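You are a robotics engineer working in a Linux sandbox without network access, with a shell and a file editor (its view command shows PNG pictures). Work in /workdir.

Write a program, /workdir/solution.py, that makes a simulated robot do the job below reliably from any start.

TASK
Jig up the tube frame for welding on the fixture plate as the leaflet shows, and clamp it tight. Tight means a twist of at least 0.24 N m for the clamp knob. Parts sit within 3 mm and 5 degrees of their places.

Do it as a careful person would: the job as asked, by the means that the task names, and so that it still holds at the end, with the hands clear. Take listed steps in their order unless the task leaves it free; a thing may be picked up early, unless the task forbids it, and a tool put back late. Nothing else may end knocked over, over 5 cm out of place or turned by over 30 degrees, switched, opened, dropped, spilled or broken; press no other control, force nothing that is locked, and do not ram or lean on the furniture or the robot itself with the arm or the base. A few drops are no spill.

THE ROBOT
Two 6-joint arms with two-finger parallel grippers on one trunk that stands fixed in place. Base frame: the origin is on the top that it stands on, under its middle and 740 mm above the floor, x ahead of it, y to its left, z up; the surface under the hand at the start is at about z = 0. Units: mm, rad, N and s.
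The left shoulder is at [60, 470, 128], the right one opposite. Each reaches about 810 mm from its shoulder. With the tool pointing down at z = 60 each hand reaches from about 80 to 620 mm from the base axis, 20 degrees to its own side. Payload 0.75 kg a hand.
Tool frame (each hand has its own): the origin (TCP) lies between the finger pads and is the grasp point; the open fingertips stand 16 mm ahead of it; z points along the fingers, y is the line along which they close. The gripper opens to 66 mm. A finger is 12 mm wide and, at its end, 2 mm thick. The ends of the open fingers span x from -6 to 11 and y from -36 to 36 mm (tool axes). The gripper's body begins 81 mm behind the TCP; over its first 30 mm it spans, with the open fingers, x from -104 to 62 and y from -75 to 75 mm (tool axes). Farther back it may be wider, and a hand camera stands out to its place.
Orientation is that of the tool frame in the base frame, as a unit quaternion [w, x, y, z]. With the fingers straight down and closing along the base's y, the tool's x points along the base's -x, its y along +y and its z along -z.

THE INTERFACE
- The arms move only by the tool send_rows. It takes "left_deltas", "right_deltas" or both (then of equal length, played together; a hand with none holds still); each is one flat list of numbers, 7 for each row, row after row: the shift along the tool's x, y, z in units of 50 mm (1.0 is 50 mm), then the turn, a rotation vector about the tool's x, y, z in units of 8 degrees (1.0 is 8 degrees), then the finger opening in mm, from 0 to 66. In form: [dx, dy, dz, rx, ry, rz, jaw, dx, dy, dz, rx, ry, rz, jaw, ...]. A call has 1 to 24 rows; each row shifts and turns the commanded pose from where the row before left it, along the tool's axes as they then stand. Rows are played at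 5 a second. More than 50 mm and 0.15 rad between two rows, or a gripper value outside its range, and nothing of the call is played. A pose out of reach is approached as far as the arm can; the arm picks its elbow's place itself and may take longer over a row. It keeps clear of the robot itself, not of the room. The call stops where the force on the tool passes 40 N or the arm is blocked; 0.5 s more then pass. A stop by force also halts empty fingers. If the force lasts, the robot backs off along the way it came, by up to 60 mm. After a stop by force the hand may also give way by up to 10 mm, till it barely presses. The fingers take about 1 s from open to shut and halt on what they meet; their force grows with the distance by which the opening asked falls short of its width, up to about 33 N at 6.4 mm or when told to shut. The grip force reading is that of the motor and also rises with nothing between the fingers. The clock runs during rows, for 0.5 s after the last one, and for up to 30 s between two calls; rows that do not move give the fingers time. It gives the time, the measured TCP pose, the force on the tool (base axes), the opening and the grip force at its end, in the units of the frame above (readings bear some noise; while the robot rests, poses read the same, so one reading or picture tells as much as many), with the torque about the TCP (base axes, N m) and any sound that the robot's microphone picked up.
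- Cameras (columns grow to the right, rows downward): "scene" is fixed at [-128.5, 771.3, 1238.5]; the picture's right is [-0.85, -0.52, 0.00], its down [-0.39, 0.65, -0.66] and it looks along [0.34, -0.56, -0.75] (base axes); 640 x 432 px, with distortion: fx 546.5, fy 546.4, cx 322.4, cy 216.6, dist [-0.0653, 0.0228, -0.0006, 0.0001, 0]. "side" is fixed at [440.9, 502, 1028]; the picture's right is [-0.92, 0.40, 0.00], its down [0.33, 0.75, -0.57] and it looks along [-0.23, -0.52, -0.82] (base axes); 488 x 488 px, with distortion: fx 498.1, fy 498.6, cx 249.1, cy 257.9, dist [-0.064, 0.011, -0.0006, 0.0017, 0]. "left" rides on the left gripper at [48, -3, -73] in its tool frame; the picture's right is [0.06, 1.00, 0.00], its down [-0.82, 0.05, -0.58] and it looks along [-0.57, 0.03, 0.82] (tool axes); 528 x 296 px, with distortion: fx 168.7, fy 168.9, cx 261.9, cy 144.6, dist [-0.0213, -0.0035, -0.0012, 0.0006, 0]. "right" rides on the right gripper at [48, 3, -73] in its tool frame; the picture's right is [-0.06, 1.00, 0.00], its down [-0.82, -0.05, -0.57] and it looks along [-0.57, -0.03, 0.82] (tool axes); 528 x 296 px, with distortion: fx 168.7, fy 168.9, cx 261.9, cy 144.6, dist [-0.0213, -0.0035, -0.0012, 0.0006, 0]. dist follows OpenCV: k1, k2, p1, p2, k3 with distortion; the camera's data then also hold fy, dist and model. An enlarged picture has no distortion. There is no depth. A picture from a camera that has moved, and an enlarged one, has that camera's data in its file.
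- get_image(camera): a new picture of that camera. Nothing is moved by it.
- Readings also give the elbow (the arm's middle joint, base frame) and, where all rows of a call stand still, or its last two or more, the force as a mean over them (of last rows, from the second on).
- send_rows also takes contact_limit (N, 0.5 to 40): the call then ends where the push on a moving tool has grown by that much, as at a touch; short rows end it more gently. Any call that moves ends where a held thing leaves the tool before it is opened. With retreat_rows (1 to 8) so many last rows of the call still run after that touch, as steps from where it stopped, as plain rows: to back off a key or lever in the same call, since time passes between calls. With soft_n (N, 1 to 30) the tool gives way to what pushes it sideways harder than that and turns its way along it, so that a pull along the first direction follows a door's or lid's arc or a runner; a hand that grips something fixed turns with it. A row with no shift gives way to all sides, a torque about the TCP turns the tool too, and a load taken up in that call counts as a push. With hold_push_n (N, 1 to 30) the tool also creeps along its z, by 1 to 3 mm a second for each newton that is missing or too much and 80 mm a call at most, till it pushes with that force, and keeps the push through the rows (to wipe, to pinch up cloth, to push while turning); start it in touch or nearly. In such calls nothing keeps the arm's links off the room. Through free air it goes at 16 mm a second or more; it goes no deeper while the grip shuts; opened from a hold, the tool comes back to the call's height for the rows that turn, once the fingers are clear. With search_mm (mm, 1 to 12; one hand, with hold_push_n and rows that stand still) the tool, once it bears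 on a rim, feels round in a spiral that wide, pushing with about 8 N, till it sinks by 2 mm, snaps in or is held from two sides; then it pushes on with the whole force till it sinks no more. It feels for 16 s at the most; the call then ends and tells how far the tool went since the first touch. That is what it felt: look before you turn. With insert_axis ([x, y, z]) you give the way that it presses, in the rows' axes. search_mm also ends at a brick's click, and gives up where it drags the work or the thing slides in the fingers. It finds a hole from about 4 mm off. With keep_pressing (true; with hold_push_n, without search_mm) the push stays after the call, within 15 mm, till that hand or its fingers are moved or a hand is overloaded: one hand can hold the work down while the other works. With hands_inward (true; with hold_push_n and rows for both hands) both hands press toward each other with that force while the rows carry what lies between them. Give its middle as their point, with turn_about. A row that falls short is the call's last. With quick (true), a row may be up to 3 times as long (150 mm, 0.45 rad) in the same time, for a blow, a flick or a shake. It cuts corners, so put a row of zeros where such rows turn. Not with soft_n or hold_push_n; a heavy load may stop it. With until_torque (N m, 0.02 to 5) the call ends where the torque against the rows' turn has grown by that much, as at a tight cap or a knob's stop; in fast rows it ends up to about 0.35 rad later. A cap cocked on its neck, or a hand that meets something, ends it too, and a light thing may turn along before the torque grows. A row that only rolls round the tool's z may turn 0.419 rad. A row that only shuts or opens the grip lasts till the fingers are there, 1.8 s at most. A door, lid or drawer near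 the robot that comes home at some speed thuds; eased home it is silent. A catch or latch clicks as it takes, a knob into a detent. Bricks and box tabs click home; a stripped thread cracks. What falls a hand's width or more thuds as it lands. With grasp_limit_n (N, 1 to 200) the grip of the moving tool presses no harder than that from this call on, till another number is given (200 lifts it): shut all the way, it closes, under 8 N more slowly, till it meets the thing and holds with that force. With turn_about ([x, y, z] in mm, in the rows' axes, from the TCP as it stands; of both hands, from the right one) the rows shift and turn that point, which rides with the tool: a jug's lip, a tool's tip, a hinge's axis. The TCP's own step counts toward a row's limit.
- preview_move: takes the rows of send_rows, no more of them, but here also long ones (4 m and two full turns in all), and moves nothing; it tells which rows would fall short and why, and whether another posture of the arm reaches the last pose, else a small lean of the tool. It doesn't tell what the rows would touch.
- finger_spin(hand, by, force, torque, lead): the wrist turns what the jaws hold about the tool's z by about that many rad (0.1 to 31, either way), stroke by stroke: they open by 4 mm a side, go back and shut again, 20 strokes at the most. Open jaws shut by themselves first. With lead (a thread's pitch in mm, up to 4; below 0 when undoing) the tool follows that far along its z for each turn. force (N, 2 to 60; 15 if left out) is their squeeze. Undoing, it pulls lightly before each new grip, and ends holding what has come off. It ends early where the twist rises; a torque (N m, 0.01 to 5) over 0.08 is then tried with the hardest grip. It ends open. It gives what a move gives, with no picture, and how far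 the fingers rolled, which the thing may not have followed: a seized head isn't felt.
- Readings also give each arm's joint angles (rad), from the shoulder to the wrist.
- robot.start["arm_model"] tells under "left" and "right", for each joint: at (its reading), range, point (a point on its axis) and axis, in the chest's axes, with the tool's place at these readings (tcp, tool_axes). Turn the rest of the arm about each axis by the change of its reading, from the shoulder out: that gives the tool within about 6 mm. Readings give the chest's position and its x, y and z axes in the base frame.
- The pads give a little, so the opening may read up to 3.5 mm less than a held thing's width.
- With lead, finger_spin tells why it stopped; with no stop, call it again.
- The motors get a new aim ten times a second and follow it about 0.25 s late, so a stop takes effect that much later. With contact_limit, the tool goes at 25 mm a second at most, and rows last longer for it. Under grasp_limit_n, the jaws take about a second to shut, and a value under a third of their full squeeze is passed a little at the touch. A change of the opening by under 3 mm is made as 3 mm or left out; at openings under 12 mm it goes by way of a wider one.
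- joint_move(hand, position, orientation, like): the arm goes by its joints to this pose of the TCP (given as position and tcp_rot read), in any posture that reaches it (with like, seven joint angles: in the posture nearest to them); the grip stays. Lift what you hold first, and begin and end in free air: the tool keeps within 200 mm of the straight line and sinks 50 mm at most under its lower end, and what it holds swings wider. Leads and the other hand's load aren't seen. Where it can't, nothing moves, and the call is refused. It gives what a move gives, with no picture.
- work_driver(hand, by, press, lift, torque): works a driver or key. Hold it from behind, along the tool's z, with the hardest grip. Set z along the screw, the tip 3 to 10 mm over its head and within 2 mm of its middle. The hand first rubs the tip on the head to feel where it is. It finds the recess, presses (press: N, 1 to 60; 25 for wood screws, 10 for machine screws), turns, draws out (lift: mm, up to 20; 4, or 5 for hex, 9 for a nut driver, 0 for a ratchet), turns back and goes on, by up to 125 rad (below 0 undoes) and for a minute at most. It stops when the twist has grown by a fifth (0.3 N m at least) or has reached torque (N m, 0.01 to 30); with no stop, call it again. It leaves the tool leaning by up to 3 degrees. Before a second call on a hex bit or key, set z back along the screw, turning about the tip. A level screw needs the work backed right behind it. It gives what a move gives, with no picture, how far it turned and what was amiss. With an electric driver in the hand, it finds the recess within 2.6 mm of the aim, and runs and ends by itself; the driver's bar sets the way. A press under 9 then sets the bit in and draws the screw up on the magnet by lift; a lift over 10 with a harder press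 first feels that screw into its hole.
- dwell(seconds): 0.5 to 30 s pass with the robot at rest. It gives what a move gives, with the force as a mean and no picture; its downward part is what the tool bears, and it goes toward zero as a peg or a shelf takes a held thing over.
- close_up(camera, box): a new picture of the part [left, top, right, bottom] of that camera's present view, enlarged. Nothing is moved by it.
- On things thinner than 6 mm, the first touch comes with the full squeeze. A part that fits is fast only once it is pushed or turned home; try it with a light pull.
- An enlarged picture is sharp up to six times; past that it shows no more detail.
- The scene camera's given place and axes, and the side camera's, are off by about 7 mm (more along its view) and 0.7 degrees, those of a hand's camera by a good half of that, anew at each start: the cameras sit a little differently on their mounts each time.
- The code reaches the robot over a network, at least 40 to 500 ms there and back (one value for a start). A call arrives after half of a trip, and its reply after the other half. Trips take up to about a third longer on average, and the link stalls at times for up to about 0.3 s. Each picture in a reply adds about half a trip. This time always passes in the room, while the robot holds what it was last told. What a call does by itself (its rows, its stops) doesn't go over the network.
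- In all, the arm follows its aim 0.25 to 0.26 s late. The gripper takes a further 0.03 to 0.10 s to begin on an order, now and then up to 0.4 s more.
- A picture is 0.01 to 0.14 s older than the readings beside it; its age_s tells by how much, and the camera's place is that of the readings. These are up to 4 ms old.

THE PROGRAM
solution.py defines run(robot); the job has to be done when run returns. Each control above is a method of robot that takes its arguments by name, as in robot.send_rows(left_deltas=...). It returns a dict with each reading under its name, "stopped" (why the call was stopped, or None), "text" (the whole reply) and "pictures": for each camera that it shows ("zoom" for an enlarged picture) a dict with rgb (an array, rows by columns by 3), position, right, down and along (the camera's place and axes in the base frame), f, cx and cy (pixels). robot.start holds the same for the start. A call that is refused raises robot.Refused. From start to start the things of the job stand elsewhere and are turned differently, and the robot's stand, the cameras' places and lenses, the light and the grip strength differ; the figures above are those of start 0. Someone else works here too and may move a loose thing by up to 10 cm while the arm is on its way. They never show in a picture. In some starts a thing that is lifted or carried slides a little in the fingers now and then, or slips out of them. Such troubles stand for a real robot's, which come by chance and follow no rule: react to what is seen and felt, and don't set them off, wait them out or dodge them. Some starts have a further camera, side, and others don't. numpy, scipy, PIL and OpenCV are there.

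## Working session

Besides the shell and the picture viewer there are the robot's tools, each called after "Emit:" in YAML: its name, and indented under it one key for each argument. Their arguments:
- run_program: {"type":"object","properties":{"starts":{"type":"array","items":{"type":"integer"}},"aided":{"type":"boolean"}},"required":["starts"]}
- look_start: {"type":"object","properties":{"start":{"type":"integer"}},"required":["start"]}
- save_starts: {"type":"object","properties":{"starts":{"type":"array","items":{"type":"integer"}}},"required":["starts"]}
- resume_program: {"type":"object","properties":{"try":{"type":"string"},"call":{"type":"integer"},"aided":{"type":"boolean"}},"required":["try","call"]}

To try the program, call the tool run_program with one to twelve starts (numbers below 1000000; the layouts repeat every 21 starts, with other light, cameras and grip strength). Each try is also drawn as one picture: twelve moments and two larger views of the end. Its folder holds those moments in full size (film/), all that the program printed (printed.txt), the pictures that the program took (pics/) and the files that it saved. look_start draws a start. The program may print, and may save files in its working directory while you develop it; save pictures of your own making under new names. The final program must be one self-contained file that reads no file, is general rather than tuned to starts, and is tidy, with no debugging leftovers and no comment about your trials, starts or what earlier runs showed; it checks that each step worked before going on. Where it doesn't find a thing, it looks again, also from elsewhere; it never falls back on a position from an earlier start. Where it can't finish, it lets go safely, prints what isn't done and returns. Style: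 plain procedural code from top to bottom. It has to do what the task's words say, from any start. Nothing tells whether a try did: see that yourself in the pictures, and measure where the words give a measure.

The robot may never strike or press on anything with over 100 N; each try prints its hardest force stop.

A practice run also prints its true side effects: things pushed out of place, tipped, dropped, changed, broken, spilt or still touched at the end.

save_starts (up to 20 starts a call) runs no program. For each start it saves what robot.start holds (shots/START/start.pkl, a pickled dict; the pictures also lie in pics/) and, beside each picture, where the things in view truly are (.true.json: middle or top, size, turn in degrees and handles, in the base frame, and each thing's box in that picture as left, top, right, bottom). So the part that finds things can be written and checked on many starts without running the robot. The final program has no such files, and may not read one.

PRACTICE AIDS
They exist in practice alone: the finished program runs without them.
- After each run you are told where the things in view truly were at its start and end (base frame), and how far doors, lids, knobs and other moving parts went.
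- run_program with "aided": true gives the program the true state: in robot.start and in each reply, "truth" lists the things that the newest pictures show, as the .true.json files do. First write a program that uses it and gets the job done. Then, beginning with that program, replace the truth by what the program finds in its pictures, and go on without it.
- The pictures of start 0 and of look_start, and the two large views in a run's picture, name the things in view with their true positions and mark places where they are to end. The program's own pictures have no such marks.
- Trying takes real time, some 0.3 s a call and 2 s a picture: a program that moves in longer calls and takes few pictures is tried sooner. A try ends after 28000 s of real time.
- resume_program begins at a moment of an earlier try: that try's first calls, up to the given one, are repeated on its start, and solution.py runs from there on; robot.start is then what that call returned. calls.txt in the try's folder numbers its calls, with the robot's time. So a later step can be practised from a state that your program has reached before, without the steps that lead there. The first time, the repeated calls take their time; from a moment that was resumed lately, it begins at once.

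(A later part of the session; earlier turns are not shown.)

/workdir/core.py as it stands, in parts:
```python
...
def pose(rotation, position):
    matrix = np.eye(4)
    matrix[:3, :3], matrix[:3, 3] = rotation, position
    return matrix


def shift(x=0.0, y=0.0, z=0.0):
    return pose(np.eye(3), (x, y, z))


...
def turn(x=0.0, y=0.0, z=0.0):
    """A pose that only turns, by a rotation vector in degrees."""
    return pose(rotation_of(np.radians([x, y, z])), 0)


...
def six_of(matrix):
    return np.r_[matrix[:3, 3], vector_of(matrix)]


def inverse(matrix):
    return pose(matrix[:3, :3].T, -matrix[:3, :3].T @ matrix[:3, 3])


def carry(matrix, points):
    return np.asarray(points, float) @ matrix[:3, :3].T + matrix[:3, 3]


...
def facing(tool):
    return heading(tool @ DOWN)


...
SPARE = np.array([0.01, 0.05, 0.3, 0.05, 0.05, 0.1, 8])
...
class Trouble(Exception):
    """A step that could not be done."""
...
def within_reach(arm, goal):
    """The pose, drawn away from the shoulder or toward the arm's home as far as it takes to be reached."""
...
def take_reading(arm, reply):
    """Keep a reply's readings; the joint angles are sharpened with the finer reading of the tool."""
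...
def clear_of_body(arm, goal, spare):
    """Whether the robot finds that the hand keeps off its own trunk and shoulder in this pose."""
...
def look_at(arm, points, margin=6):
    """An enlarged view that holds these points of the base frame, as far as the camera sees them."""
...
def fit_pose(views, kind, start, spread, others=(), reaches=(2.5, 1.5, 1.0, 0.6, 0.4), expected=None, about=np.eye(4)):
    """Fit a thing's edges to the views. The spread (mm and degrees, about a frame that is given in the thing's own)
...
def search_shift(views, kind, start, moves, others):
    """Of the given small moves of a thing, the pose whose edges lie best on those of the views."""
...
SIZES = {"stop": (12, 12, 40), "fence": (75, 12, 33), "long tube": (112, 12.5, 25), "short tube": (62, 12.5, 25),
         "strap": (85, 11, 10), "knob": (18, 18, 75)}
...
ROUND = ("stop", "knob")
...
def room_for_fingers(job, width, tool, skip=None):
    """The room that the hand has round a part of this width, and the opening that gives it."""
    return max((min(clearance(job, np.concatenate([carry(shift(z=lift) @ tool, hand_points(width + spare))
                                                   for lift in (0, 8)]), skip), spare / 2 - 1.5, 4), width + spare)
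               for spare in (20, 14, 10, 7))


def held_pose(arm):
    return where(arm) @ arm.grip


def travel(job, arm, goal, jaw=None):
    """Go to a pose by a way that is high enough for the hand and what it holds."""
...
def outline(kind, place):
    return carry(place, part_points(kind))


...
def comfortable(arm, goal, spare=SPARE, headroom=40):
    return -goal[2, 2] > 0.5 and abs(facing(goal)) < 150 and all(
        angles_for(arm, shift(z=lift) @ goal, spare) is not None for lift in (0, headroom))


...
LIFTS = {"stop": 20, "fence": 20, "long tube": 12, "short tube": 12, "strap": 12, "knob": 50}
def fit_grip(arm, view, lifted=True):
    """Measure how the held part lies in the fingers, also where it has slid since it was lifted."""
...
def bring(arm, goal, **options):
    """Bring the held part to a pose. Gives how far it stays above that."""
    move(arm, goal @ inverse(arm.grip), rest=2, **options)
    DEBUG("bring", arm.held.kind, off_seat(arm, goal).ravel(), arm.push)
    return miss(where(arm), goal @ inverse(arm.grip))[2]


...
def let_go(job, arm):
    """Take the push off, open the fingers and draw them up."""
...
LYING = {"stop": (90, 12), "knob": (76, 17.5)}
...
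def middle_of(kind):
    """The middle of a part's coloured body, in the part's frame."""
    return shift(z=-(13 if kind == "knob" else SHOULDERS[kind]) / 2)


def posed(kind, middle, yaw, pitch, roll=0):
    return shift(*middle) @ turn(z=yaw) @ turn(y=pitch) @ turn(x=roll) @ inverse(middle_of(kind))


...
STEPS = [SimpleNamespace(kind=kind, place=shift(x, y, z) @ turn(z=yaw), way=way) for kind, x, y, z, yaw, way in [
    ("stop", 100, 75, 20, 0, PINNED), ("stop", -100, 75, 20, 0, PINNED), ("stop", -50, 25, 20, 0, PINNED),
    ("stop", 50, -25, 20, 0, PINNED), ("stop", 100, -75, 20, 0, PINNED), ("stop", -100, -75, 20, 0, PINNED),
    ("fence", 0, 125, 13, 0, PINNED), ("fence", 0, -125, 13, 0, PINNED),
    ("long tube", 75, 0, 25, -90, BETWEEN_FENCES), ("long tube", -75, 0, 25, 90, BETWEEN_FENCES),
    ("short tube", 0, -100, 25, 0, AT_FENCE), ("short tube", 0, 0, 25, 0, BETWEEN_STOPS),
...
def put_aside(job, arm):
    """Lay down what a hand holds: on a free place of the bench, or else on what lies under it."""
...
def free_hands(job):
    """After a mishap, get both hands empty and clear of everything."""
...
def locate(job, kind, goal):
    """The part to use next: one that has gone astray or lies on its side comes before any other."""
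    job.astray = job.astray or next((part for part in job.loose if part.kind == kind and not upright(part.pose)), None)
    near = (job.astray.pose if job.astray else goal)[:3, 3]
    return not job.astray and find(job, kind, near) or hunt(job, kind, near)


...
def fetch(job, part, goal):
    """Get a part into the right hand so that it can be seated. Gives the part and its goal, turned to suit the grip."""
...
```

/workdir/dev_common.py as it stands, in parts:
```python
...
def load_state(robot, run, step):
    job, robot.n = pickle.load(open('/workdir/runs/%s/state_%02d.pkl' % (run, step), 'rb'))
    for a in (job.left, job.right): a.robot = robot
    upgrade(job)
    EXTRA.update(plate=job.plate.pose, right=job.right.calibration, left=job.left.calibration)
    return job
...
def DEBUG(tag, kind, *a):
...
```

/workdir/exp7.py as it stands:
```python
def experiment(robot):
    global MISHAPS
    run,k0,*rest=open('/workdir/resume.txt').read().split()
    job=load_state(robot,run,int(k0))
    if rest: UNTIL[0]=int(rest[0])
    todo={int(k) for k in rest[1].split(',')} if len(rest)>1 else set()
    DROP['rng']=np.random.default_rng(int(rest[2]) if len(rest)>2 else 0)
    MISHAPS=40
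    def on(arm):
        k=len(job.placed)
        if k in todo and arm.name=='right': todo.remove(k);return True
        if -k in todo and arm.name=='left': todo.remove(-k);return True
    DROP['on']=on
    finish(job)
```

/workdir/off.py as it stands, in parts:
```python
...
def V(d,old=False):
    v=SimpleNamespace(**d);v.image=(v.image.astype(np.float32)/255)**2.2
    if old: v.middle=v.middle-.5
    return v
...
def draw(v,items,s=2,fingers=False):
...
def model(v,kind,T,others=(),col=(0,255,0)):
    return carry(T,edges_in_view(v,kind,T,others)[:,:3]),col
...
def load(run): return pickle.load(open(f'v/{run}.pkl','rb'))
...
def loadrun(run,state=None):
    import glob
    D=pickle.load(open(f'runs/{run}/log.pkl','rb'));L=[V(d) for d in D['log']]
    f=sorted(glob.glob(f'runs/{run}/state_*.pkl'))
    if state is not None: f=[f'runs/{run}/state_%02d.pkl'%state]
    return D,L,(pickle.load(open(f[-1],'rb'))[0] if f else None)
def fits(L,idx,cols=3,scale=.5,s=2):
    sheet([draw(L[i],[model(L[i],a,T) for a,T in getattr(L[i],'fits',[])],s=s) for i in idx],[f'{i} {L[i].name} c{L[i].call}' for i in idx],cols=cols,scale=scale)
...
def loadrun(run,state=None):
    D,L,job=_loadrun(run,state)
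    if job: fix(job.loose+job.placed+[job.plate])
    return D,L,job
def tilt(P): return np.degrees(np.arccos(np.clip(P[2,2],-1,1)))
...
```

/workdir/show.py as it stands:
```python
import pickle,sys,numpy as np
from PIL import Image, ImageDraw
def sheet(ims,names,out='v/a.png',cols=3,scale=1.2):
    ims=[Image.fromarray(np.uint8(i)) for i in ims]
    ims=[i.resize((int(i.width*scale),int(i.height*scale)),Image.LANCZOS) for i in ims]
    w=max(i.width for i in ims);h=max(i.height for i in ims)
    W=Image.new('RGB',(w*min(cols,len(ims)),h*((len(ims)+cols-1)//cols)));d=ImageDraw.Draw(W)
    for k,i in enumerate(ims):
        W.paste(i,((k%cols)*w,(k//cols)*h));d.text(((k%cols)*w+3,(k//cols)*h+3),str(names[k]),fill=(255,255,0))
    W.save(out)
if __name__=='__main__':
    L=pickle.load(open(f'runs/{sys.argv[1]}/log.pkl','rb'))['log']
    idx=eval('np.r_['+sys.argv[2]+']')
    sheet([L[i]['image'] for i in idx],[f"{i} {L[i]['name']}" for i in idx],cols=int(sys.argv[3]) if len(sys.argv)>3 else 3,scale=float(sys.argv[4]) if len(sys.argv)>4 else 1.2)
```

```bash
cd /workdir && cat exp13.py off.py rep.sh build.sh ed.py; ls runs | tail -30 | tr '\n' ' '; for s in 7 9 10 11 12 13; do echo -n "036_$s: "; grep -h STATE runs/036_start$s/notes.txt | awk '$3==6||$3==15||$3==16||$3==13||$3==0{printf "%s>%s ",$3,$5}'; echo; done; for s in 16 17 18 19 21 22 23 25; do echo -n "037_$s: "; grep -h STATE runs/037_start$s/notes.txt | awk '$3==6||$3==15||$3==16||$3==13||$3==0{printf "%s>%s ",$3,$5}'; echo; done
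```

```text
def experiment(robot):
    global play
    job=new_job(robot);set_up(job);arm=job.right;rng=np.random.default_rng(int(abs(job.plate.pose[0,3])*1000));out=[]
    for k in (15,16,6,7,0,1,2,3,4,5):
        step=STEPS[k];goal=job.plate.pose@step.place
        parts=[p for p in job.loose if p.kind==step.kind]
        if not parts: continue
        part=min(parts,key=lambda p:np.linalg.norm(p.pose[:2,3]-goal[:2,3]))
        try:
            end=pick_up(job,arm,part,goal);rec=[];keep_=play
            play=lambda a,aims,jaw=None,**o:rec.extend(aims)
            travel(job,arm,within_reach(arm,shift(z=28+step.way[0][2])@end@inverse(arm.grip)));play=keep_
            i=int(rng.integers(0,6));rows=[]
            for j,aim in enumerate(rec[:i+2]):
                s=six_of(inverse(arm.aim)@aim);arm.aim=aim
                rows+=[*(s[:3]/50),*(np.degrees(s[3:])/8),0 if j<i else arm.gap+12]
            take_reading(arm,robot.send_rows(right_deltas=[float(v) for v in rows]));arm.held=None;arm.jaw=50
            play(arm,[shift(z=d)@arm.aim for d in (20,40,40,40,40,40)]);out.append((step.kind,i))
        except Trouble as t:
            print(step.kind,t);job.loose=without(job.loose,part);arm.held=None;free_hands(job)
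        job.astray=None;job.failed=[]
    go_home(job);travel(job,arm,hand_pose((300,-300,300)))
    robot.dwell(seconds=10)
    v=survey(job,arm,(330,-430),90);T=robot.last['truth'];EXTRA['truth']=T;save_state(job,60)
    print(' '.join('%s%d'%(a[0],b) for a,b in out))
    print('; '.join('%s %d %d %d t%d'%(t['name'].split()[-1 if 'fence' not in t['name'] else 0],*t['centre'],t['tilt']) for t in T if t['name'] in ('round stop','fence bar','clamp knob')))
import pickle,sys,time
from core import *
from show import sheet
np.set_printoptions(suppress=True,linewidth=200,precision=2)
def V(d,old=False):
    v=SimpleNamespace(**d);v.image=(v.image.astype(np.float32)/255)**2.2
    if old: v.middle=v.middle-.5
    return v
def rgb(v): return np.uint8(np.round(np.clip(v.image,0,1)**(1/2.2)*255))
def d6(T): return six_of(T)*[1,1,1,57.3,57.3,57.3]
def draw(v,items,s=2,fingers=False):
    im=cv2.resize(rgb(v),None,fx=s,fy=s,interpolation=cv2.INTER_CUBIC)
    if fingers:
        H,W=v.image.shape[:2];g=np.stack(np.meshgrid(np.arange(0,W,3),np.arange(0,H,3)),-1).reshape(-1,2)
        K=np.array([[v.focal[0],0,v.middle[0]],[0,v.focal[1],v.middle[1]],[0,0,1]])
        n=cv2.undistortPoints(g[:,None].astype(float),K,v.lens)[:,0]
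        ok=visible(v,carry(v.pose,np.c_[n,np.ones(len(n))]*300),[])
        for u in g[~ok]: im[u[1]*s,u[0]*s]=(255,0,255)
    for pts,col in items:
        for u in (project(v,pts)+.5)*s-.5 if len(pts) else []:
            if np.isfinite(u).all() and abs(u).max()<1e4: cv2.circle(im,(int(u[0]*16),int(u[1]*16)),14,col,-1,cv2.LINE_AA,4)
    return im
def model(v,kind,T,others=(),col=(0,255,0)):
    return carry(T,edges_in_view(v,kind,T,others)[:,:3]),col
def calib007(run,verbose=False):
    D=pickle.load(open(f'runs/{run}/log.pkl','rb'));arm=make_arm(SimpleNamespace(start=D['extra']),'right')
    L=[V(d,True) for d in D['log'] if d['name']!='scene']
    v=locate_view(arm,L[0]);P=spot_plate(v);plate=thing('plate',shift(*P[:2,3],PLATE_TOP)@turn(z=heading(P)))
    sight_plate(arm,plate,v,P,doubt=3)
    for v in L[1:20]:
        t=time.time();locate_view(arm,v);ok=sight_plate(arm,plate,v,plate.pose,doubt=12)
        if verbose: print(v.name,ok,d6(inverse(plate.pose)@v.pose@arm.sightings[-1][2]),round(time.time()-t,2))
    x,y,z,yaw=arm.calibration[STAND];plate.pose=inverse(nudge([x,y,0,0,0,yaw]))@plate.pose;arm.calibration[STAND]=[0,0,z,0]
    for v in L: locate_view(arm,v)
    return D,arm,plate,L
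KIND={'round stop':'stop','fence bar':'fence','clamp strap':'strap','clamp knob':'knob','long tube':'long tube','short tube':'short tube'}
def truth_things(T):
    T=T['things'] if isinstance(T,dict) else T
    return [thing(KIND[t['name']],shift(*t['centre'][:2],t['foot_top_z'][1])@turn(z=t['yaw']+(90 if t['name']=='fence bar' else 0))) for t in T if t['name'] in KIND]
def load(run): return pickle.load(open(f'v/{run}.pkl','rb'))
def load010(s):
    D=pickle.load(open(f'runs/010_start{s}/log.pkl','rb'));arms={n:make_arm(SimpleNamespace(start=D['extra']),n) for n in ('right','left')}
    for n in arms: arms[n].calibration=D['more'][n].copy()
    x,y,z,yaw=arms['right'].calibration[STAND];G=inverse(nudge([x,y,0,0,0,yaw]));plate=thing('plate',G@D['more']['plate'])
    for a in arms.values(): a.trim=G
    L=[V(d) for d in D['log']]
    for v in L: locate_view(arms[v.arm],v)
    for n,a in arms.items():
        c=[]
        for v in L:
            if v.arm==n and v.name[:3]=='cal':
                p=carry(plate.pose,[(x,y,0) for x in range(-75,76,50) for y in range(-100,101,50)]);p=p[visible(v,p,[])]
                if len(p): c+=list(np.log(sample(cv2.blur(v.image,(7,7)),project(v,p)[None])[0]))
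        c=np.array(c);a.white=np.median(c-c[:,1:2],axis=0)
    for v in L: v.white=arms[v.arm].white
    return D,arms,plate,L,truth_things(D['extra']['truth'])
def loadrun(run,state=None):
    import glob
    D=pickle.load(open(f'runs/{run}/log.pkl','rb'));L=[V(d) for d in D['log']]
    f=sorted(glob.glob(f'runs/{run}/state_*.pkl'))
    if state is not None: f=[f'runs/{run}/state_%02d.pkl'%state]
    return D,L,(pickle.load(open(f[-1],'rb'))[0] if f else None)
def fits(L,idx,cols=3,scale=.5,s=2):
    sheet([draw(L[i],[model(L[i],a,T) for a,T in getattr(L[i],'fits',[])],s=s) for i in idx],[f'{i} {L[i].name} c{L[i].call}' for i in idx],cols=cols,scale=scale)
def track(L,name,near,tol=15):
    last=None
    for i,v in enumerate(L):
        for t in getattr(v,'truth',None) or []:
            if t['name']==name and np.hypot(t['centre'][0]-near[0],t['centre'][1]-near[1])<tol:
                c=(t['centre'],t['yaw'],t['tilt'])
                if c!=last: print('#%d c%d'%(i,v.call),v.name,*c)
                last=c
def to_mine(job): return job.plate.pose@inverse(shift(300,-200,32))
def fix(things):
    for t in things: t.solids=SHAPES[t.kind].solids
    return things
_loadrun=loadrun
def loadrun(run,state=None):
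    D,L,job=_loadrun(run,state)
    if job: fix(job.loose+job.placed+[job.plate])
    return D,L,job
def tilt(P): return np.degrees(np.arccos(np.clip(P[2,2],-1,1)))
def centre(kind,P): return carry(P,[0,0,-HEIGHTS[kind]/2])
grep -E "DROPPED|FAIL|pin |STATE [0-9] |STATE 1|TROUBLE" runs/$1/notes.txt | grep -v "slipped out" | cut -c1-${2:-130} | head -${3:-70}
#!/bin/bash
cat src/*.py dev_common.py $1 > solution.py
cat src/*.py > core.py
python3 -c "import ast;ast.parse(open('solution.py').read())"
def sub(f,a,b,n=1):
    s=open(f).read();assert s.count(a)>=1,(f,a);open(f,'w').write(s.replace(a,b) if n==0 else s.replace(a,b,n))
def cut(f,a,b,new):
    s=open(f).read();i=s.index(a);j=s.index(b,i+1) if b else len(s);open(f,'w').write(s[:i]+new+s[j:])
028_start8 029_start15 030_start14 031_start14 032_start14 033_start14 034_start8 035_start8 036_start10 036_start11 036_start12 036_start13 036_start7 036_start9 037_start16 037_start17 037_start18 037_start19 037_start21 037_start22 037_start23 037_start25 038_start19 039_start11 039_start12 039_start16 039_start19 039_start7 039_start9 040_start8 036_7: 0>48 6>196 13>458 15>509 16>583 
036_9: 0>48 6>196 13>448 15>515 16>591 
036_10: 0>48 6>269 13>536 15>601 16>810 
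036_11: 0>48 6>197 13>436 15>497 16>588 
036_12: 0>48 6>192 13>436 15>486 16>594 
036_13: 0>48 6>193 13>487 15>532 16>610 
037_16: 0>50 6>195 13>507 15>552 16>625 
037_17: 0>50 6>194 13>466 15>512 16>586 
037_18: 0>50 6>194 13>463 15>508 16>583 
037_19: 0>50 6>198 13>439 15>483 16>560 
037_21: 0>50 6>196 13>469 15>516 16>590 
037_22: 0>50 6>198 13>445 15>515 16>590 
037_23: 0>50 6>196 13>438 15>484 16>557 
037_25: 0>50 6>208 13>456 15>529 16>604 
```

```bash
cd /workdir && cat > exp14.py <<'EOF'
def drop_on_way(job,arm,step,end,i):
    global play
    rec=[];keep_=play
    play=lambda a,aims,jaw=None,**o:rec.extend(aims)
    try: travel(job,arm,within_reach(arm,shift(z=28+step.way[0][2])@end@inverse(arm.grip)))
    finally: play=keep_
    rows=[]
    for j,aim in enumerate(rec[:i+2]):
        s=six_of(inverse(arm.aim)@aim);arm.aim=aim
        rows+=[*(s[:3]/50),*(np.degrees(s[3:])/8),0 if j<i else arm.gap+8]
    take_reading(arm,arm.robot.send_rows(right_deltas=[float(v) for v in rows]))
    DEBUG('DROPPED',arm.held.kind,held_pose(arm)[:3,3],i)
    arm.held.pose=held_pose(arm);arm.held=None;arm.jaw=arm.gap
    play(arm,[arm.aim])
    raise Trouble('dropped')
def experiment(robot):
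    run,k0,k,n,seed,top,*rest=open('/workdir/resume.txt').read().split()
    job=load_state(robot,run,int(k0));rng=np.random.default_rng(int(seed));step=STEPS[int(k)];kind=step.kind;arm=job.right
    goal=job.plate.pose@step.place;TAG[0]=kind;job.shaken=False
    homes=[p.pose for p in job.loose if p.kind==kind and p is not job.astray]
    for trial in range(int(n)):
        dropped=bool(rest) and trial==0;bad=0;t0=robot.n
        while True:
            try:
                free_hands(job)
                if not dropped and not job.astray:
                    parts=[p for p in job.loose if p.kind==kind];part=parts[rng.integers(len(parts))];home=part.pose
                else: part=locate(job,kind,goal)
                part,end=fetch(job,part,goal)
                if not dropped: dropped=True;drop_on_way(job,arm,step,end,int(rng.integers(0,int(top)+1)))
                break
            except Trouble as t:
                ON_TROUBLE0(job,t);bad+=1
                job.failed, job.trying = [] if job.trying is None else job.failed + [job.trying], None
                if bad>=5: print('stuck',trial,t);return
        print('ok',trial,bad,robot.n-t0,end='; ')
        if rest and trial==0: return
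        try:
            spin=np.degrees(np.arctan2(arm.grip[1,0],arm.grip[1,1]))
            ends=[home@turn(z=e) for e in range(0,360,15 if kind in ROUND else 180)]
            ends=[e for e in ends if comfortable(arm,e@inverse(arm.grip),SPARE/3,55) and room_for_fingers(job,2*SIZES[kind][1],e@inverse(arm.grip))[0]>0 and clear_of_body(arm,e@inverse(arm.grip),SPARE)]
            if not ends: put_aside(job,arm);print('aside',end=' ');continue
            e=min(ends,key=lambda e:abs(facing(e@inverse(arm.grip))-60));h=LIFTS[kind]
            travel(job,arm,shift(z=h+8)@e@inverse(arm.grip));fit_grip(arm,look_at(arm,outline(kind,held_pose(arm)),10))
            bring(arm,shift(z=h)@e,pace=5);bring(arm,shift(z=2)@e,pace=5,learn=False)
            part.pose=e;let_go(job,arm);job.loose.append(part);job.astray=None
        except Trouble as t:
            print('back',t);return
ON_TROUBLE0=_on
EOF
echo "037_start19 15 15 6 1 2" > resume.txt; ./build.sh exp14.py
```

```text
(no output)
```

Emit:
resume_program:
  try: "037_start19"
  call: 483

```text
start 19: the program ran to its end; ended at 973 s after 127 calls; force stops 1, the hardest at 40 N; side effects: jig knob0 is still touched; picture: runs/041_start19/film.png
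truly, at the start (base frame, mm): round stop middle [377.0, -400.0, 23.0], turned -87.0 degrees; round stop middle [379.0, -457.0, 23.0], turned -87.0 degrees; round stop middle [382.0, -514.0, 23.0], turned -87.0 degrees; round stop middle [432.0, -398.0, 23.0], turned -87.0 degrees; round stop middle [434.0, -455.0, 23.0], turned -87.0 degrees; round stop middle [437.0, -512.0, 23.0], turned -87.0 degrees; fence bar middle [257.0, -406.0, 20.0], turned -87.0 degrees; fence bar middle [260.0, -463.0, 20.0], turned -87.0 degrees; long tube middle [295.0, -5.0, 13.0], turned 0.0 degrees; long tube middle [270.0, 49.0, 13.0], turned 6.0 degrees; short tube middle [232.0, 111.0, 13.0], turned -8.0 degrees; short tube middle [454.0, 138.0, 13.0], turned 27.0 degrees; short tube middle [342.0, 213.0, 13.0], turned 4.0 degrees; clamp strap middle [456.0, -24.0, 5.0], turned -87.0 degrees; clamp strap middle [474.0, -214.0, 5.0], turned -90.0 degrees; clamp knob middle [217.0, -528.0, 41.0], turned -87.0 degrees
truly, at the end (base frame, mm): round stop middle [200.0, -125.0, 35.0], turned -88.0 degrees; round stop middle [250.0, -175.0, 35.0], turned -88.0 degrees; round stop middle [200.0, -275.0, 35.0], turned -88.0 degrees; round stop middle [400.0, -125.0, 35.0], turned -88.0 degrees; round stop middle [350.0, -225.0, 35.0], turned -88.0 degrees; round stop middle [400.0, -275.0, 35.0], turned -88.0 degrees; fence bar middle [300.0, -75.0, 32.0], turned -90.0 degrees; fence bar middle [300.0, -325.0, 32.0], turned -90.0 degrees; long tube middle [376.0, -199.0, 45.0], turned 90.0 degrees; long tube middle [225.0, -200.0, 45.0], turned 90.0 degrees; short tube middle [301.0, -301.0, 45.0], turned 0.0 degrees; short tube middle [301.0, -199.0, 45.0], turned 0.0 degrees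; short tube middle [302.0, -99.0, 45.0], turned 0.0 degrees; clamp strap middle [300.0, -124.0, 62.0], turned 0.0 degrees; clamp strap middle [300.0, -274.0, 62.0], turned 180.0 degrees; clamp knob middle [308.0, -529.0, 82.0], turned 10.0 degrees
ok 0 2 117; back stopped in row 13 (right hand): the force on the tool passed its limit at 40 N (the readings are from after the stop); the commanded pose is now the measured one
```

```bash
cd /workdir; cut -c1-170 runs/041_start19/notes.txt | head -60
```

```text
1 examine knob sh0.61 n77 #1
5 grasp knob [0.1 0.3 -1.6 -0.2 0.0 -0.0] 34.7 pitch 35 yaw -90
5 grip knob sh0.40 n45 #2 [0.2 -0.4 0.2 0.0 0.0 -0.0] / 0.40 0.40
6 DROPPED knob [276.0 -531.9 173.3] 1
7 FAIL knob dropped call 499
7 STATE 50 call 499
11 pin knob sh0.35 n215 #7 [344.8 -524.2 36.6] [-35.9 43.3 8.9] 86.3
26 FAIL knob no knob was found call 542
26 STATE 51 call 542
48 examine knob sh0.75 n98 #38
52 grasp knob [-0.1 0.4 -1.2 -0.2 0.2 -0.0] 34.7 pitch 35 yaw -120
52 grip knob sh0.82 n86 #39 [0.1 -0.4 0.5 0.0 0.0 0.0] / 0.82 0.82
54 grip knob sh0.50 n90 #40 [0.9 -0.6 -0.1 -0.0 -0.0 0.0] / 0.50 0.53
55 bring knob [0.7 -1.0 1.0 0.7 -1.0 1.0] 2.3
55 TROUBLE right stopped in row 13 (right hand): the force on the tool passed its limit at 40 N (the readin [297.5 -537.8 114.5] 34.7 rows 14 [4.7 -2.4 -1.0] [-1.6 -3.1 1
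```

View /workdir/runs/041_start19/film.png

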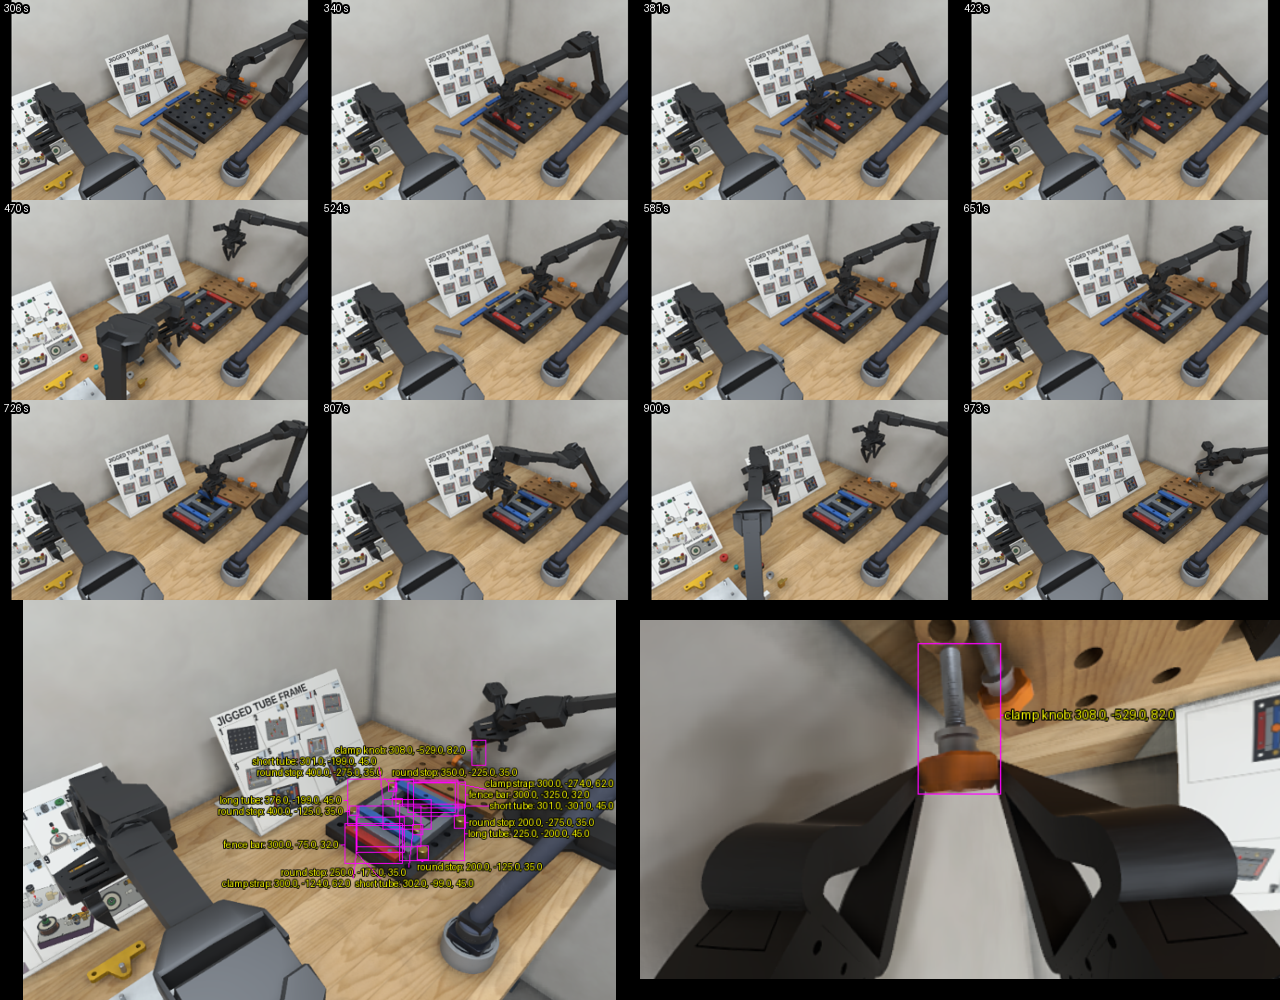

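```bash
cd /workdir && cat > t.py <<'EOF'
from off import *
D,L,job=loadrun('041_start19',50)
print([(i,v.name,v.call) for i,v in enumerate(L[:12])])
T=L[7].fits[0][1];print(T)
sheet([draw(L[i],[model(L[i],'knob',T)],s=2) for i in (5,6,7)]+[draw(L[4],[],s=2)],['5','6','7','4'],cols=2,scale=.6)
print([t for t in (L[3].truth or []) if 'knob' in t['name']])
EOF
python3 t.py
```

```text
[(0, 'knob', 1), (1, 'knob', 1), (2, 'knob', 5), (3, 'scene', 7), (4, 'knob', 8), (5, 'knob', 9), (6, 'knob', 10), (7, 'knob', 11), (8, 'knob', 12), (9, 'knob', 13), (10, 'knob', 14), (11, 'knob', 15)]
[[   0.05   -0.16    0.99  351.2 ]
 [   0.77    0.63    0.06 -523.78]
 [  -0.63    0.76    0.16   37.58]
 [   0.      0.      0.      1.  ]]
[]
```

View /workdir/v/a.png

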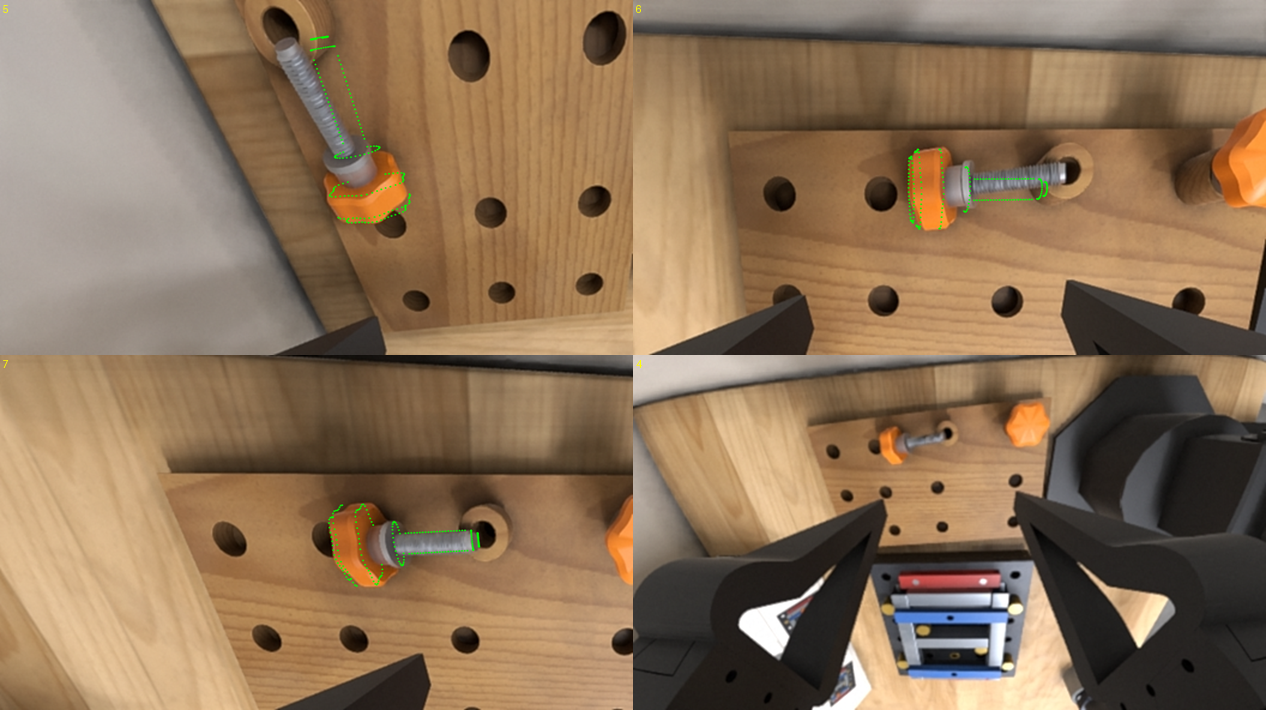

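```bash
cd /workdir && grep -H " pin " runs/0{2[6-9],3*,4*}*/notes.txt | sed 's#runs/##; s#/notes.txt:# #' | awk '{k=$4; if(k=="short"||k=="long")k=k"_"$5; c[k]++} END{for(k in c)print k,c[k]}'; grep -H -E " pin (knob|fence|strap)" runs/0{2[6-9],3*,4*}*/notes.txt | sed 's#runs/##; s#/notes.txt:# #' | cut -c1-130
```

```text
long_tube 4
fence 39
strap 8
short_tube 7
knob 23
stop 18
026_start3 335 pin strap sh0.90 n311 #130 [448.1 -9.5 4.3] [0.1 1.1 57.0] -99.8
026_start3 357 pin strap sh0.98 n508 #144 [297.5 -117.5 61.6] [0.0 -0.5 57.0] 0.6
026_start3 390 pin strap sh0.97 n499 #165 [297.7 -117.3 61.1] [0.2 -0.5 57.0] 0.6
026_start3 497 pin knob sh0.65 n344 #218 [210.6 37.3 18.4] [-53.4 14.8 13.1] 54.6
026_start8 405 pin knob sh0.51 n262 #155 [211.7 -538.5 67.5] [0.6 0.4 57.0] -3.0
026_start8 413 pin knob sh0.44 n231 #162 [211.6 -538.5 67.3] [2.9 2.8 56.9] -2.4
026_start8 416 pin knob sh0.51 n197 #165 [211.6 -538.6 66.9] [-0.4 2.4 56.9] -2.9
026_start8 425 pin knob sh0.47 n249 #172 [211.6 -538.6 67.1] [3.2 2.7 56.8] -2.6
026_start8 429 pin knob sh0.42 n198 #176 [212.1 -538.0 67.2] [-0.4 -2.0 57.0] -4.0
026_start8 459 pin knob sh0.51 n261 #205 [211.6 -538.5 67.5] [0.5 0.4 57.0] -3.0
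026_start8 467 pin knob sh0.53 n265 #212 [211.6 -538.5 67.3] [1.5 -0.5 57.0] -3.0
026_start8 476 pin knob sh0.56 n290 #219 [211.7 -538.5 67.1] [2.1 0.9 57.0] -2.6
026_start8 484 pin knob sh0.44 n237 #226 [211.6 -538.7 67.2] [3.3 3.0 56.8] -2.0
026_start8 488 pin knob sh0.45 n212 #230 [212.0 -538.4 66.8] [-0.1 -0.5 57.0] -3.9
026_start8 518 pin knob sh0.49 n250 #259 [211.5 -538.6 67.2] [1.6 -0.1 57.0] -2.4
026_start8 522 pin knob sh0.41 n188 #263 [212.1 -538.2 67.3] [1.5 1.3 57.0] -2.9
028_start15 454 pin knob sh0.55 n348 #176 [415.0 30.6 17.2] [-54.3 11.6 13.1] -136.2
028_start15 503 pin knob sh0.37 n233 #202 [411.1 33.0 18.9] [-43.2 34.1 14.8] -108.1
028_start15 548 pin knob sh0.50 n317 #240 [411.1 33.9 17.2] [-53.5 14.5 13.2] -132.3
034_start8 13 pin fence sh1.00 n286 #7 [269.5 -192.5 41.4] [-0.0 -53.7 -19.2] 49.4
034_start8 18 pin fence sh0.96 n381 #12 [268.3 -193.3 41.2] [-0.0 -54.3 -17.5] 49.4
034_start8 23 pin fence sh0.95 n378 #17 [268.1 -193.5 41.3] [0.0 -54.2 -17.7] 49.4
034_start8 28 pin fence sh0.96 n378 #22 [268.6 -193.0 40.9] [-0.0 -54.2 -17.6] 49.4
034_start8 33 pin fence sh0.47 n251 #27 [267.8 -193.9 41.0] [0.2 15.4 54.9] 49.3
034_start8 46 pin fence sh0.92 n360 #34 [268.4 -187.4 43.5] [0.0 -57.0 -0.9] 52.7
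034_start8 51 pin fence sh0.90 n352 #39 [268.2 -187.5 43.7] [-0.0 -57.0 -0.9] 52.7
034_start8 56 pin fence sh0.92 n360 #44 [268.2 -187.5 43.4] [0.1 -57.0 -0.7] 52.7
034_start8 61 pin fence sh0.83 n327 #49 [268.4 -187.3 43.5] [0.2 -57.0 -0.6] 52.7
034_start8 66 pin fence sh0.89 n350 #54 [268.2 -187.6 43.4] [0.0 -57.0 -0.9] 52.7
034_start8 71 pin fence sh0.90 n354 #59 [268.3 -187.5 43.4] [0.0 -57.0 -0.9] 52.7
034_start8 76 pin fence sh0.92 n360 #64 [268.1 -187.7 43.8] [0.1 -57.0 -1.1] 52.7
034_start8 81 pin fence sh0.91 n357 #69 [268.3 -187.4 43.3] [-0.0 -57.0 -0.5] 52.7
034_start8 86 pin fence sh0.88 n344 #74 [268.1 -187.7 43.6] [0.0 -57.0 -1.0] 52.7
034_start8 91 pin fence sh0.91 n356 #79 [268.2 -187.5 43.6] [-0.1 -57.0 -1.0] 52.7
034_start8 96 pin fence sh0.91 n356 #84 [268.2 -187.5 43.4] [0.1 -57.0 -1.0] 52.7
034_start8 101 pin fence sh0.92 n360 #89 [268.3 -187.7 43.9] [0.0 -57.0 -1.1] 52.7
034_start8 106 pin fence sh0.86 n338 #94 [268.1 -187.8 43.5] [0.1 -57.0 -0.8] 52.7
034_start8 111 pin fence sh0.88 n346 #99 [268.2 -187.7 43.4] [0.0 -57.0 -0.9] 52.7
034_start8 116 pin fence sh0.91 n358 #104 [268.2 -187.6 43.8] [0.0 -57.0 -1.0] 52.7
034_start8 121 pin fence sh0.92 n359 #109 [268.3 -187.5 43.7] [0.1 -57.0 -0.9] 52.7
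034_start8 126 pin fence sh0.91 n357 #114 [268.2 -187.5 43.7] [0.1 -57.0 -0.9] 52.7
034_start8 131 pin fence sh0.87 n339 #119 [268.2 -187.7 43.3] [0.0 -57.0 -1.1] 52.7
034_start8 136 pin fence sh0.92 n361 #124 [268.2 -187.5 43.6] [0.0 -57.0 -1.0] 52.7
034_start8 141 pin fence sh0.91 n355 #129 [268.1 -187.7 43.3] [0.1 -57.0 -0.9] 52.7
034_start8 146 pin fence sh0.91 n358 #134 [268.2 -187.6 43.6] [0.0 -57.0 -0.8] 52.7
034_start8 151 pin fence sh0.86 n338 #139 [268.2 -187.7 43.3] [0.0 -57.0 -0.9] 52.7
035_start8 402 pin strap sh0.95 n492 #168 [375.7 -190.9 61.5] [-0.0 -0.2 57.0] 40.3
035_start8 437 pin strap sh0.85 n416 #192 [465.8 -66.4 7.1] [0.1 -2.6 56.9] -54.7
035_start8 465 pin knob sh0.61 n310 #211 [311.9 -135.9 90.1] [-22.3 2.9 52.4] 74.1
035_start8 573 pin knob sh0.37 n153 #269 [221.6 -584.5 18.7] [-55.4 -2.0 13.5] -47.1
035_start8 610 pin knob sh0.39 n236 #303 [216.0 -585.2 18.6] [-42.3 0.4 38.2] -17.5
035_start8 649 pin knob sh0.36 n224 #340 [216.5 -584.5 18.8] [-47.7 1.7 31.1] -18.8
036_start10 367 pin strap sh0.88 n288 #158 [450.8 37.6 5.8] [0.2 -0.0 57.0] -83.1
036_start10 466 pin knob sh0.70 n424 #224 [208.7 31.2 19.4] [-54.6 -9.5 13.3] -34.9
036_start12 361 pin knob sh0.62 n344 #147 [204.5 17.9 18.5] [-54.3 -10.3 14.1] -39.8
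037_start17 148 pin fence sh0.74 n397 #78 [276.2 -457.6 25.1] [-0.2 -7.7 56.5] 3.8
037_start22 318 pin strap sh1.00 n435 #129 [459.6 -24.9 5.7] [0.2 -0.2 57.0] -82.4
037_start25 331 pin strap sh1.00 n429 #129 [477.8 -39.9 5.0] [0.0 0.6 57.0] -88.8
038_start19 12 pin fence sh0.70 n379 #7 [252.3 -371.5 19.1] [0.9 -5.4 56.7] -1.5
038_start19 17 pin fence sh0.78 n419 #12 [252.8 -371.2 18.6] [0.6 -6.6 56.6] -1.3
038_start19 22 pin fence sh0.74 n397 #17 [253.1 -368.7 21.6] [-0.4 13.9 55.3] -0.9
038_start19 27 pin fence sh0.81 n436 #22 [252.8 -371.2 18.7] [0.5 -6.1 56.7] -1.3
038_start19 32 pin fence sh0.74 n400 #27 [252.6 -368.5 24.0] [-0.6 23.1 52.1] -1.0
040_start8 4 pin fence sh0.52 n274 #3 [268.1 -193.5 41.0] [-0.0 14.8 55.0] 49.4
040_start8 15 pin fence sh0.65 n253 #10 [268.1 -188.8 43.5] [0.2 -57.0 0.8] 44.9
040_start8 31 pin fence sh0.93 n364 #18 [268.6 -189.3 43.5] [0.0 -57.0 -0.9] 45.5
040_start8 48 pin fence sh0.89 n349 #26 [268.7 -189.1 43.2] [0.0 -57.0 -0.8] 41.6
040_start8 63 pin fence sh0.90 n371 #34 [272.4 -190.7 44.3] [0.0 -57.0 -1.6] 66.2
040_start8 78 pin fence sh0.81 n326 #42 [272.3 -189.0 43.7] [0.1 -57.0 -1.2] 66.1
041_start19 11 pin knob sh0.35 n215 #7 [344.8 -524.2 36.6] [-35.9 43.3 8.9] 86.3
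```

```bash
cd /workdir && cat > mkset.py <<'EOF'
from off import *
import re,glob,os
S=[]
for f in sorted(glob.glob('runs/0*/notes.txt')):
    run=f.split('/')[1]
    if run<'026' : continue
    rows=[l for l in open(f) if re.match(r'\d+ pin ',l)]
    if not rows: continue
    D=pickle.load(open(f'runs/{run}/log.pkl','rb'));L=D['log'];seen=[]
    for l in rows:
        m=re.match(r'(\d+) pin (.*) sh([\d.]+) n(\d+) #(\d+) \[(.*?)\]',l);i=int(m[5]);kind=m[2];mid=np.array(m[6].split(),float)
        views=[]
        for j in range(i,i-3,-1):
            if not L[j]['lens'].any() and L[j]['name']!='scene' and L[j]['call']==L[i]['call']-(i-j): views.insert(0,L[j])
            else: break
        if sum(k==kind and np.linalg.norm(p-mid)<3 for k,p in seen)>=2: continue
        seen.append((kind,mid))
        S.append(dict(run=run,i=i,kind=kind,share=float(m[3]),n=int(m[4]),mid=mid,views=views,pose=L[i]['fits'][0][1]))
pickle.dump(S,open('v/pins.pkl','wb'))
print([(k,sum(s['kind']==k for s in S)) for k in SIZES],[len(s['views']) for s in S])
EOF
python3 mkset.py; cat > t.py <<'EOF'
from off import *
S=pickle.load(open('v/pins.pkl','rb'));ims=[];names=[]
for s in S:
    if s['kind']=='knob' and (s['run'],s['i']) in (('028_start15',202),('035_start8',269),('035_start8',303)):
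        for d in s['views']:
            v=V(d);ims.append(draw(v,[model(v,'knob',s['pose'])]));names.append('%s %d'%(s['run'],s['i']))
sheet(ims,names,cols=3,scale=.42)
EOF
python3 t.py
```

```text
[('stop', 14), ('fence', 14), ('long tube', 4), ('short tube', 7), ('strap', 8), ('knob', 13)] [2, 3, 3, 3, 3, 3, 3, 3, 3, 3, 3, 3, 3, 3, 3, 3, 3, 3, 3, 3, 3, 3, 3, 3, 3, 3, 3, 3, 3, 3, 3, 3, 3, 3, 2, 3, 3, 3, 3, 3, 2, 3, 3, 3, 3, 3, 3, 3, 3, 3, 3, 3, 3, 3, 3, 3, 3, 3, 3, 3]
```

View /workdir/v/a.png

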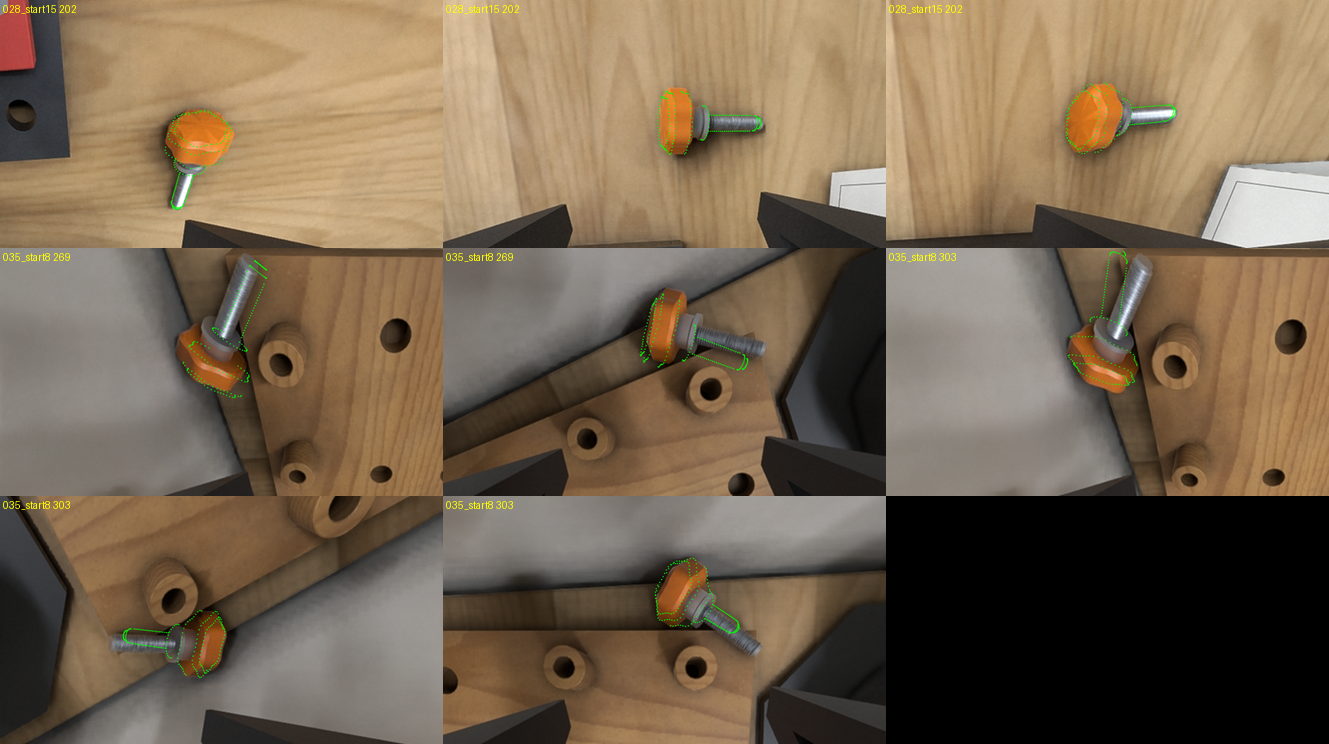

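```bash
cd /workdir && cat > t.py <<'EOF'
from off import *
import multiprocessing as mp
cv2.setNumThreads(1)
S=[s for s in pickle.load(open('v/pins.pkl','rb')) if s['kind']=='knob']
job=SimpleNamespace(loose=[],placed=[])
def new(job,views,kind,guess):
    middle,about=guess[:3],middle_of(kind)
    starts = [posed(kind, middle + [0, 0, up], 0, pitch) for pitch in (0, 180) for up in (0, -6, 6, 12)]
    starts += [posed(kind, middle, yaw, pitch) for pitch in (25, 52, LYING[kind][0], 98, 120, 145) for yaw in range(0, 360, 20)]
    spread = np.array([4, 4, 4, 10, 10, 5])
    tilts=[about@turn(x,y)@inverse(about) for x in range(-12,13,3) for y in range(-12,13,3)]
    spins=[turn(z=spin) for spin in range(0, 60, 10)]
    fits=[fit_pose(views,kind,search_shift(views,kind,search_shift(views,kind,s,tilts,()),spins,()),spread,(),(5,4,3,2,1.2),about=about) for s in starts]
    fits=[fit_pose(views, kind, search_shift(views,kind,fit.pose,[turn(z=spin) for spin in range(0, 60, 5)],()), spread, (), (3, 2, 1.5, 1, 0.7, 0.6), about=about) for fit in sorted(fits, key=lambda fit: -fit.count)[:8]]
    return max(fits,key=lambda fit:fit.count)
def one(s):
    views=[V(d) for d in s['views']];rng=np.random.default_rng(0);g=np.r_[s['mid']+rng.normal(0,1.5,3),0,0];o='%s %d was %.2f %d |'%(s['run'],s['i'],s['share'],s['n'])
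    for f in (exact_pose,new):
        t=time.time();fit=f(job,views,'knob',g);o+=' %.2f %d tilt %.0f yaw %.0f %s t%.0f |'%(fit.share,fit.count,tilt(fit.pose),np.degrees(np.arctan2(*fit.pose[1::-1,2])),carry(fit.pose@middle_of('knob'),[0,0,0]).round(0),time.time()-t)
    return o,fit.pose
with mp.Pool(2) as p: R=p.map(one,S)
for o,_ in R: print(o)
pickle.dump([r[1] for r in R],open('v/r.pkl','wb'))
EOF
OMP_NUM_THREADS=1 OPENBLAS_NUM_THREADS=1 python3 t.py
```

```text
026_start3 218 was 0.65 344 | 0.56 293 tilt 76 yaw 4 [211.  38.  18.] t8 | 0.64 334 tilt 77 yaw 4 [211.  37.  19.] t15 |
026_start8 155 was 0.51 262 | 0.51 250 tilt 1 yaw -89 [ 212. -539.   67.] t8 | 0.47 239 tilt 4 yaw -140 [ 212. -538.   68.] t14 |
026_start8 162 was 0.44 231 | 0.53 255 tilt 1 yaw -166 [ 212. -538.   67.] t9 | 0.49 243 tilt 4 yaw -136 [ 212. -538.   67.] t18 |
028_start15 176 was 0.55 348 | 0.57 353 tilt 77 yaw -179 [415.  31.  17.] t7 | 0.57 353 tilt 77 yaw -179 [415.  31.  17.] t17 |
028_start15 202 was 0.37 233 | 0.50 308 tilt 76 yaw -180 [411.  33.  18.] t7 | 0.49 306 tilt 78 yaw 179 [411.  33.  18.] t14 |
028_start15 240 was 0.50 317 | 0.53 328 tilt 77 yaw 178 [411.  34.  17.] t7 | 0.53 326 tilt 77 yaw 178 [411.  33.  18.] t14 |
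035_start8 211 was 0.61 310 | 0.61 311 tilt 23 yaw 66 [ 312. -136.   90.] t9 | 0.61 311 tilt 23 yaw 66 [ 312. -136.   90.] t14 |
035_start8 269 was 0.37 153 | 0.38 157 tilt 76 yaw -39 [ 221. -585.   19.] t5 | 0.39 154 tilt 78 yaw -27 [ 222. -584.   18.] t11 |
035_start8 303 was 0.39 236 | 0.40 241 tilt 48 yaw -19 [ 215. -584.   21.] t7 | 0.78 479 tilt 101 yaw -40 [ 215. -586.   17.] t14 |
035_start8 340 was 0.36 224 | 0.35 219 tilt 52 yaw -20 [ 216. -582.   24.] t9 | 0.75 465 tilt 101 yaw -40 [ 215. -586.   17.] t16 |
036_start10 224 was 0.70 424 | 0.69 423 tilt 76 yaw 2 [209.  31.  19.] t10 | 0.70 425 tilt 76 yaw 2 [209.  31.  19.] t17 |
036_start12 147 was 0.62 344 | 0.64 355 tilt 76 yaw -2 [205.  18.  19.] t7 | 0.67 383 tilt 75 yaw -3 [205.  18.  18.] t14 |
041_start19 7 was 0.35 215 | 0.36 221 tilt 81 yaw 3 [ 345. -525.   36.] t8 | 0.38 235 tilt 85 yaw 9 [ 345. -524.   35.] t18 |
```

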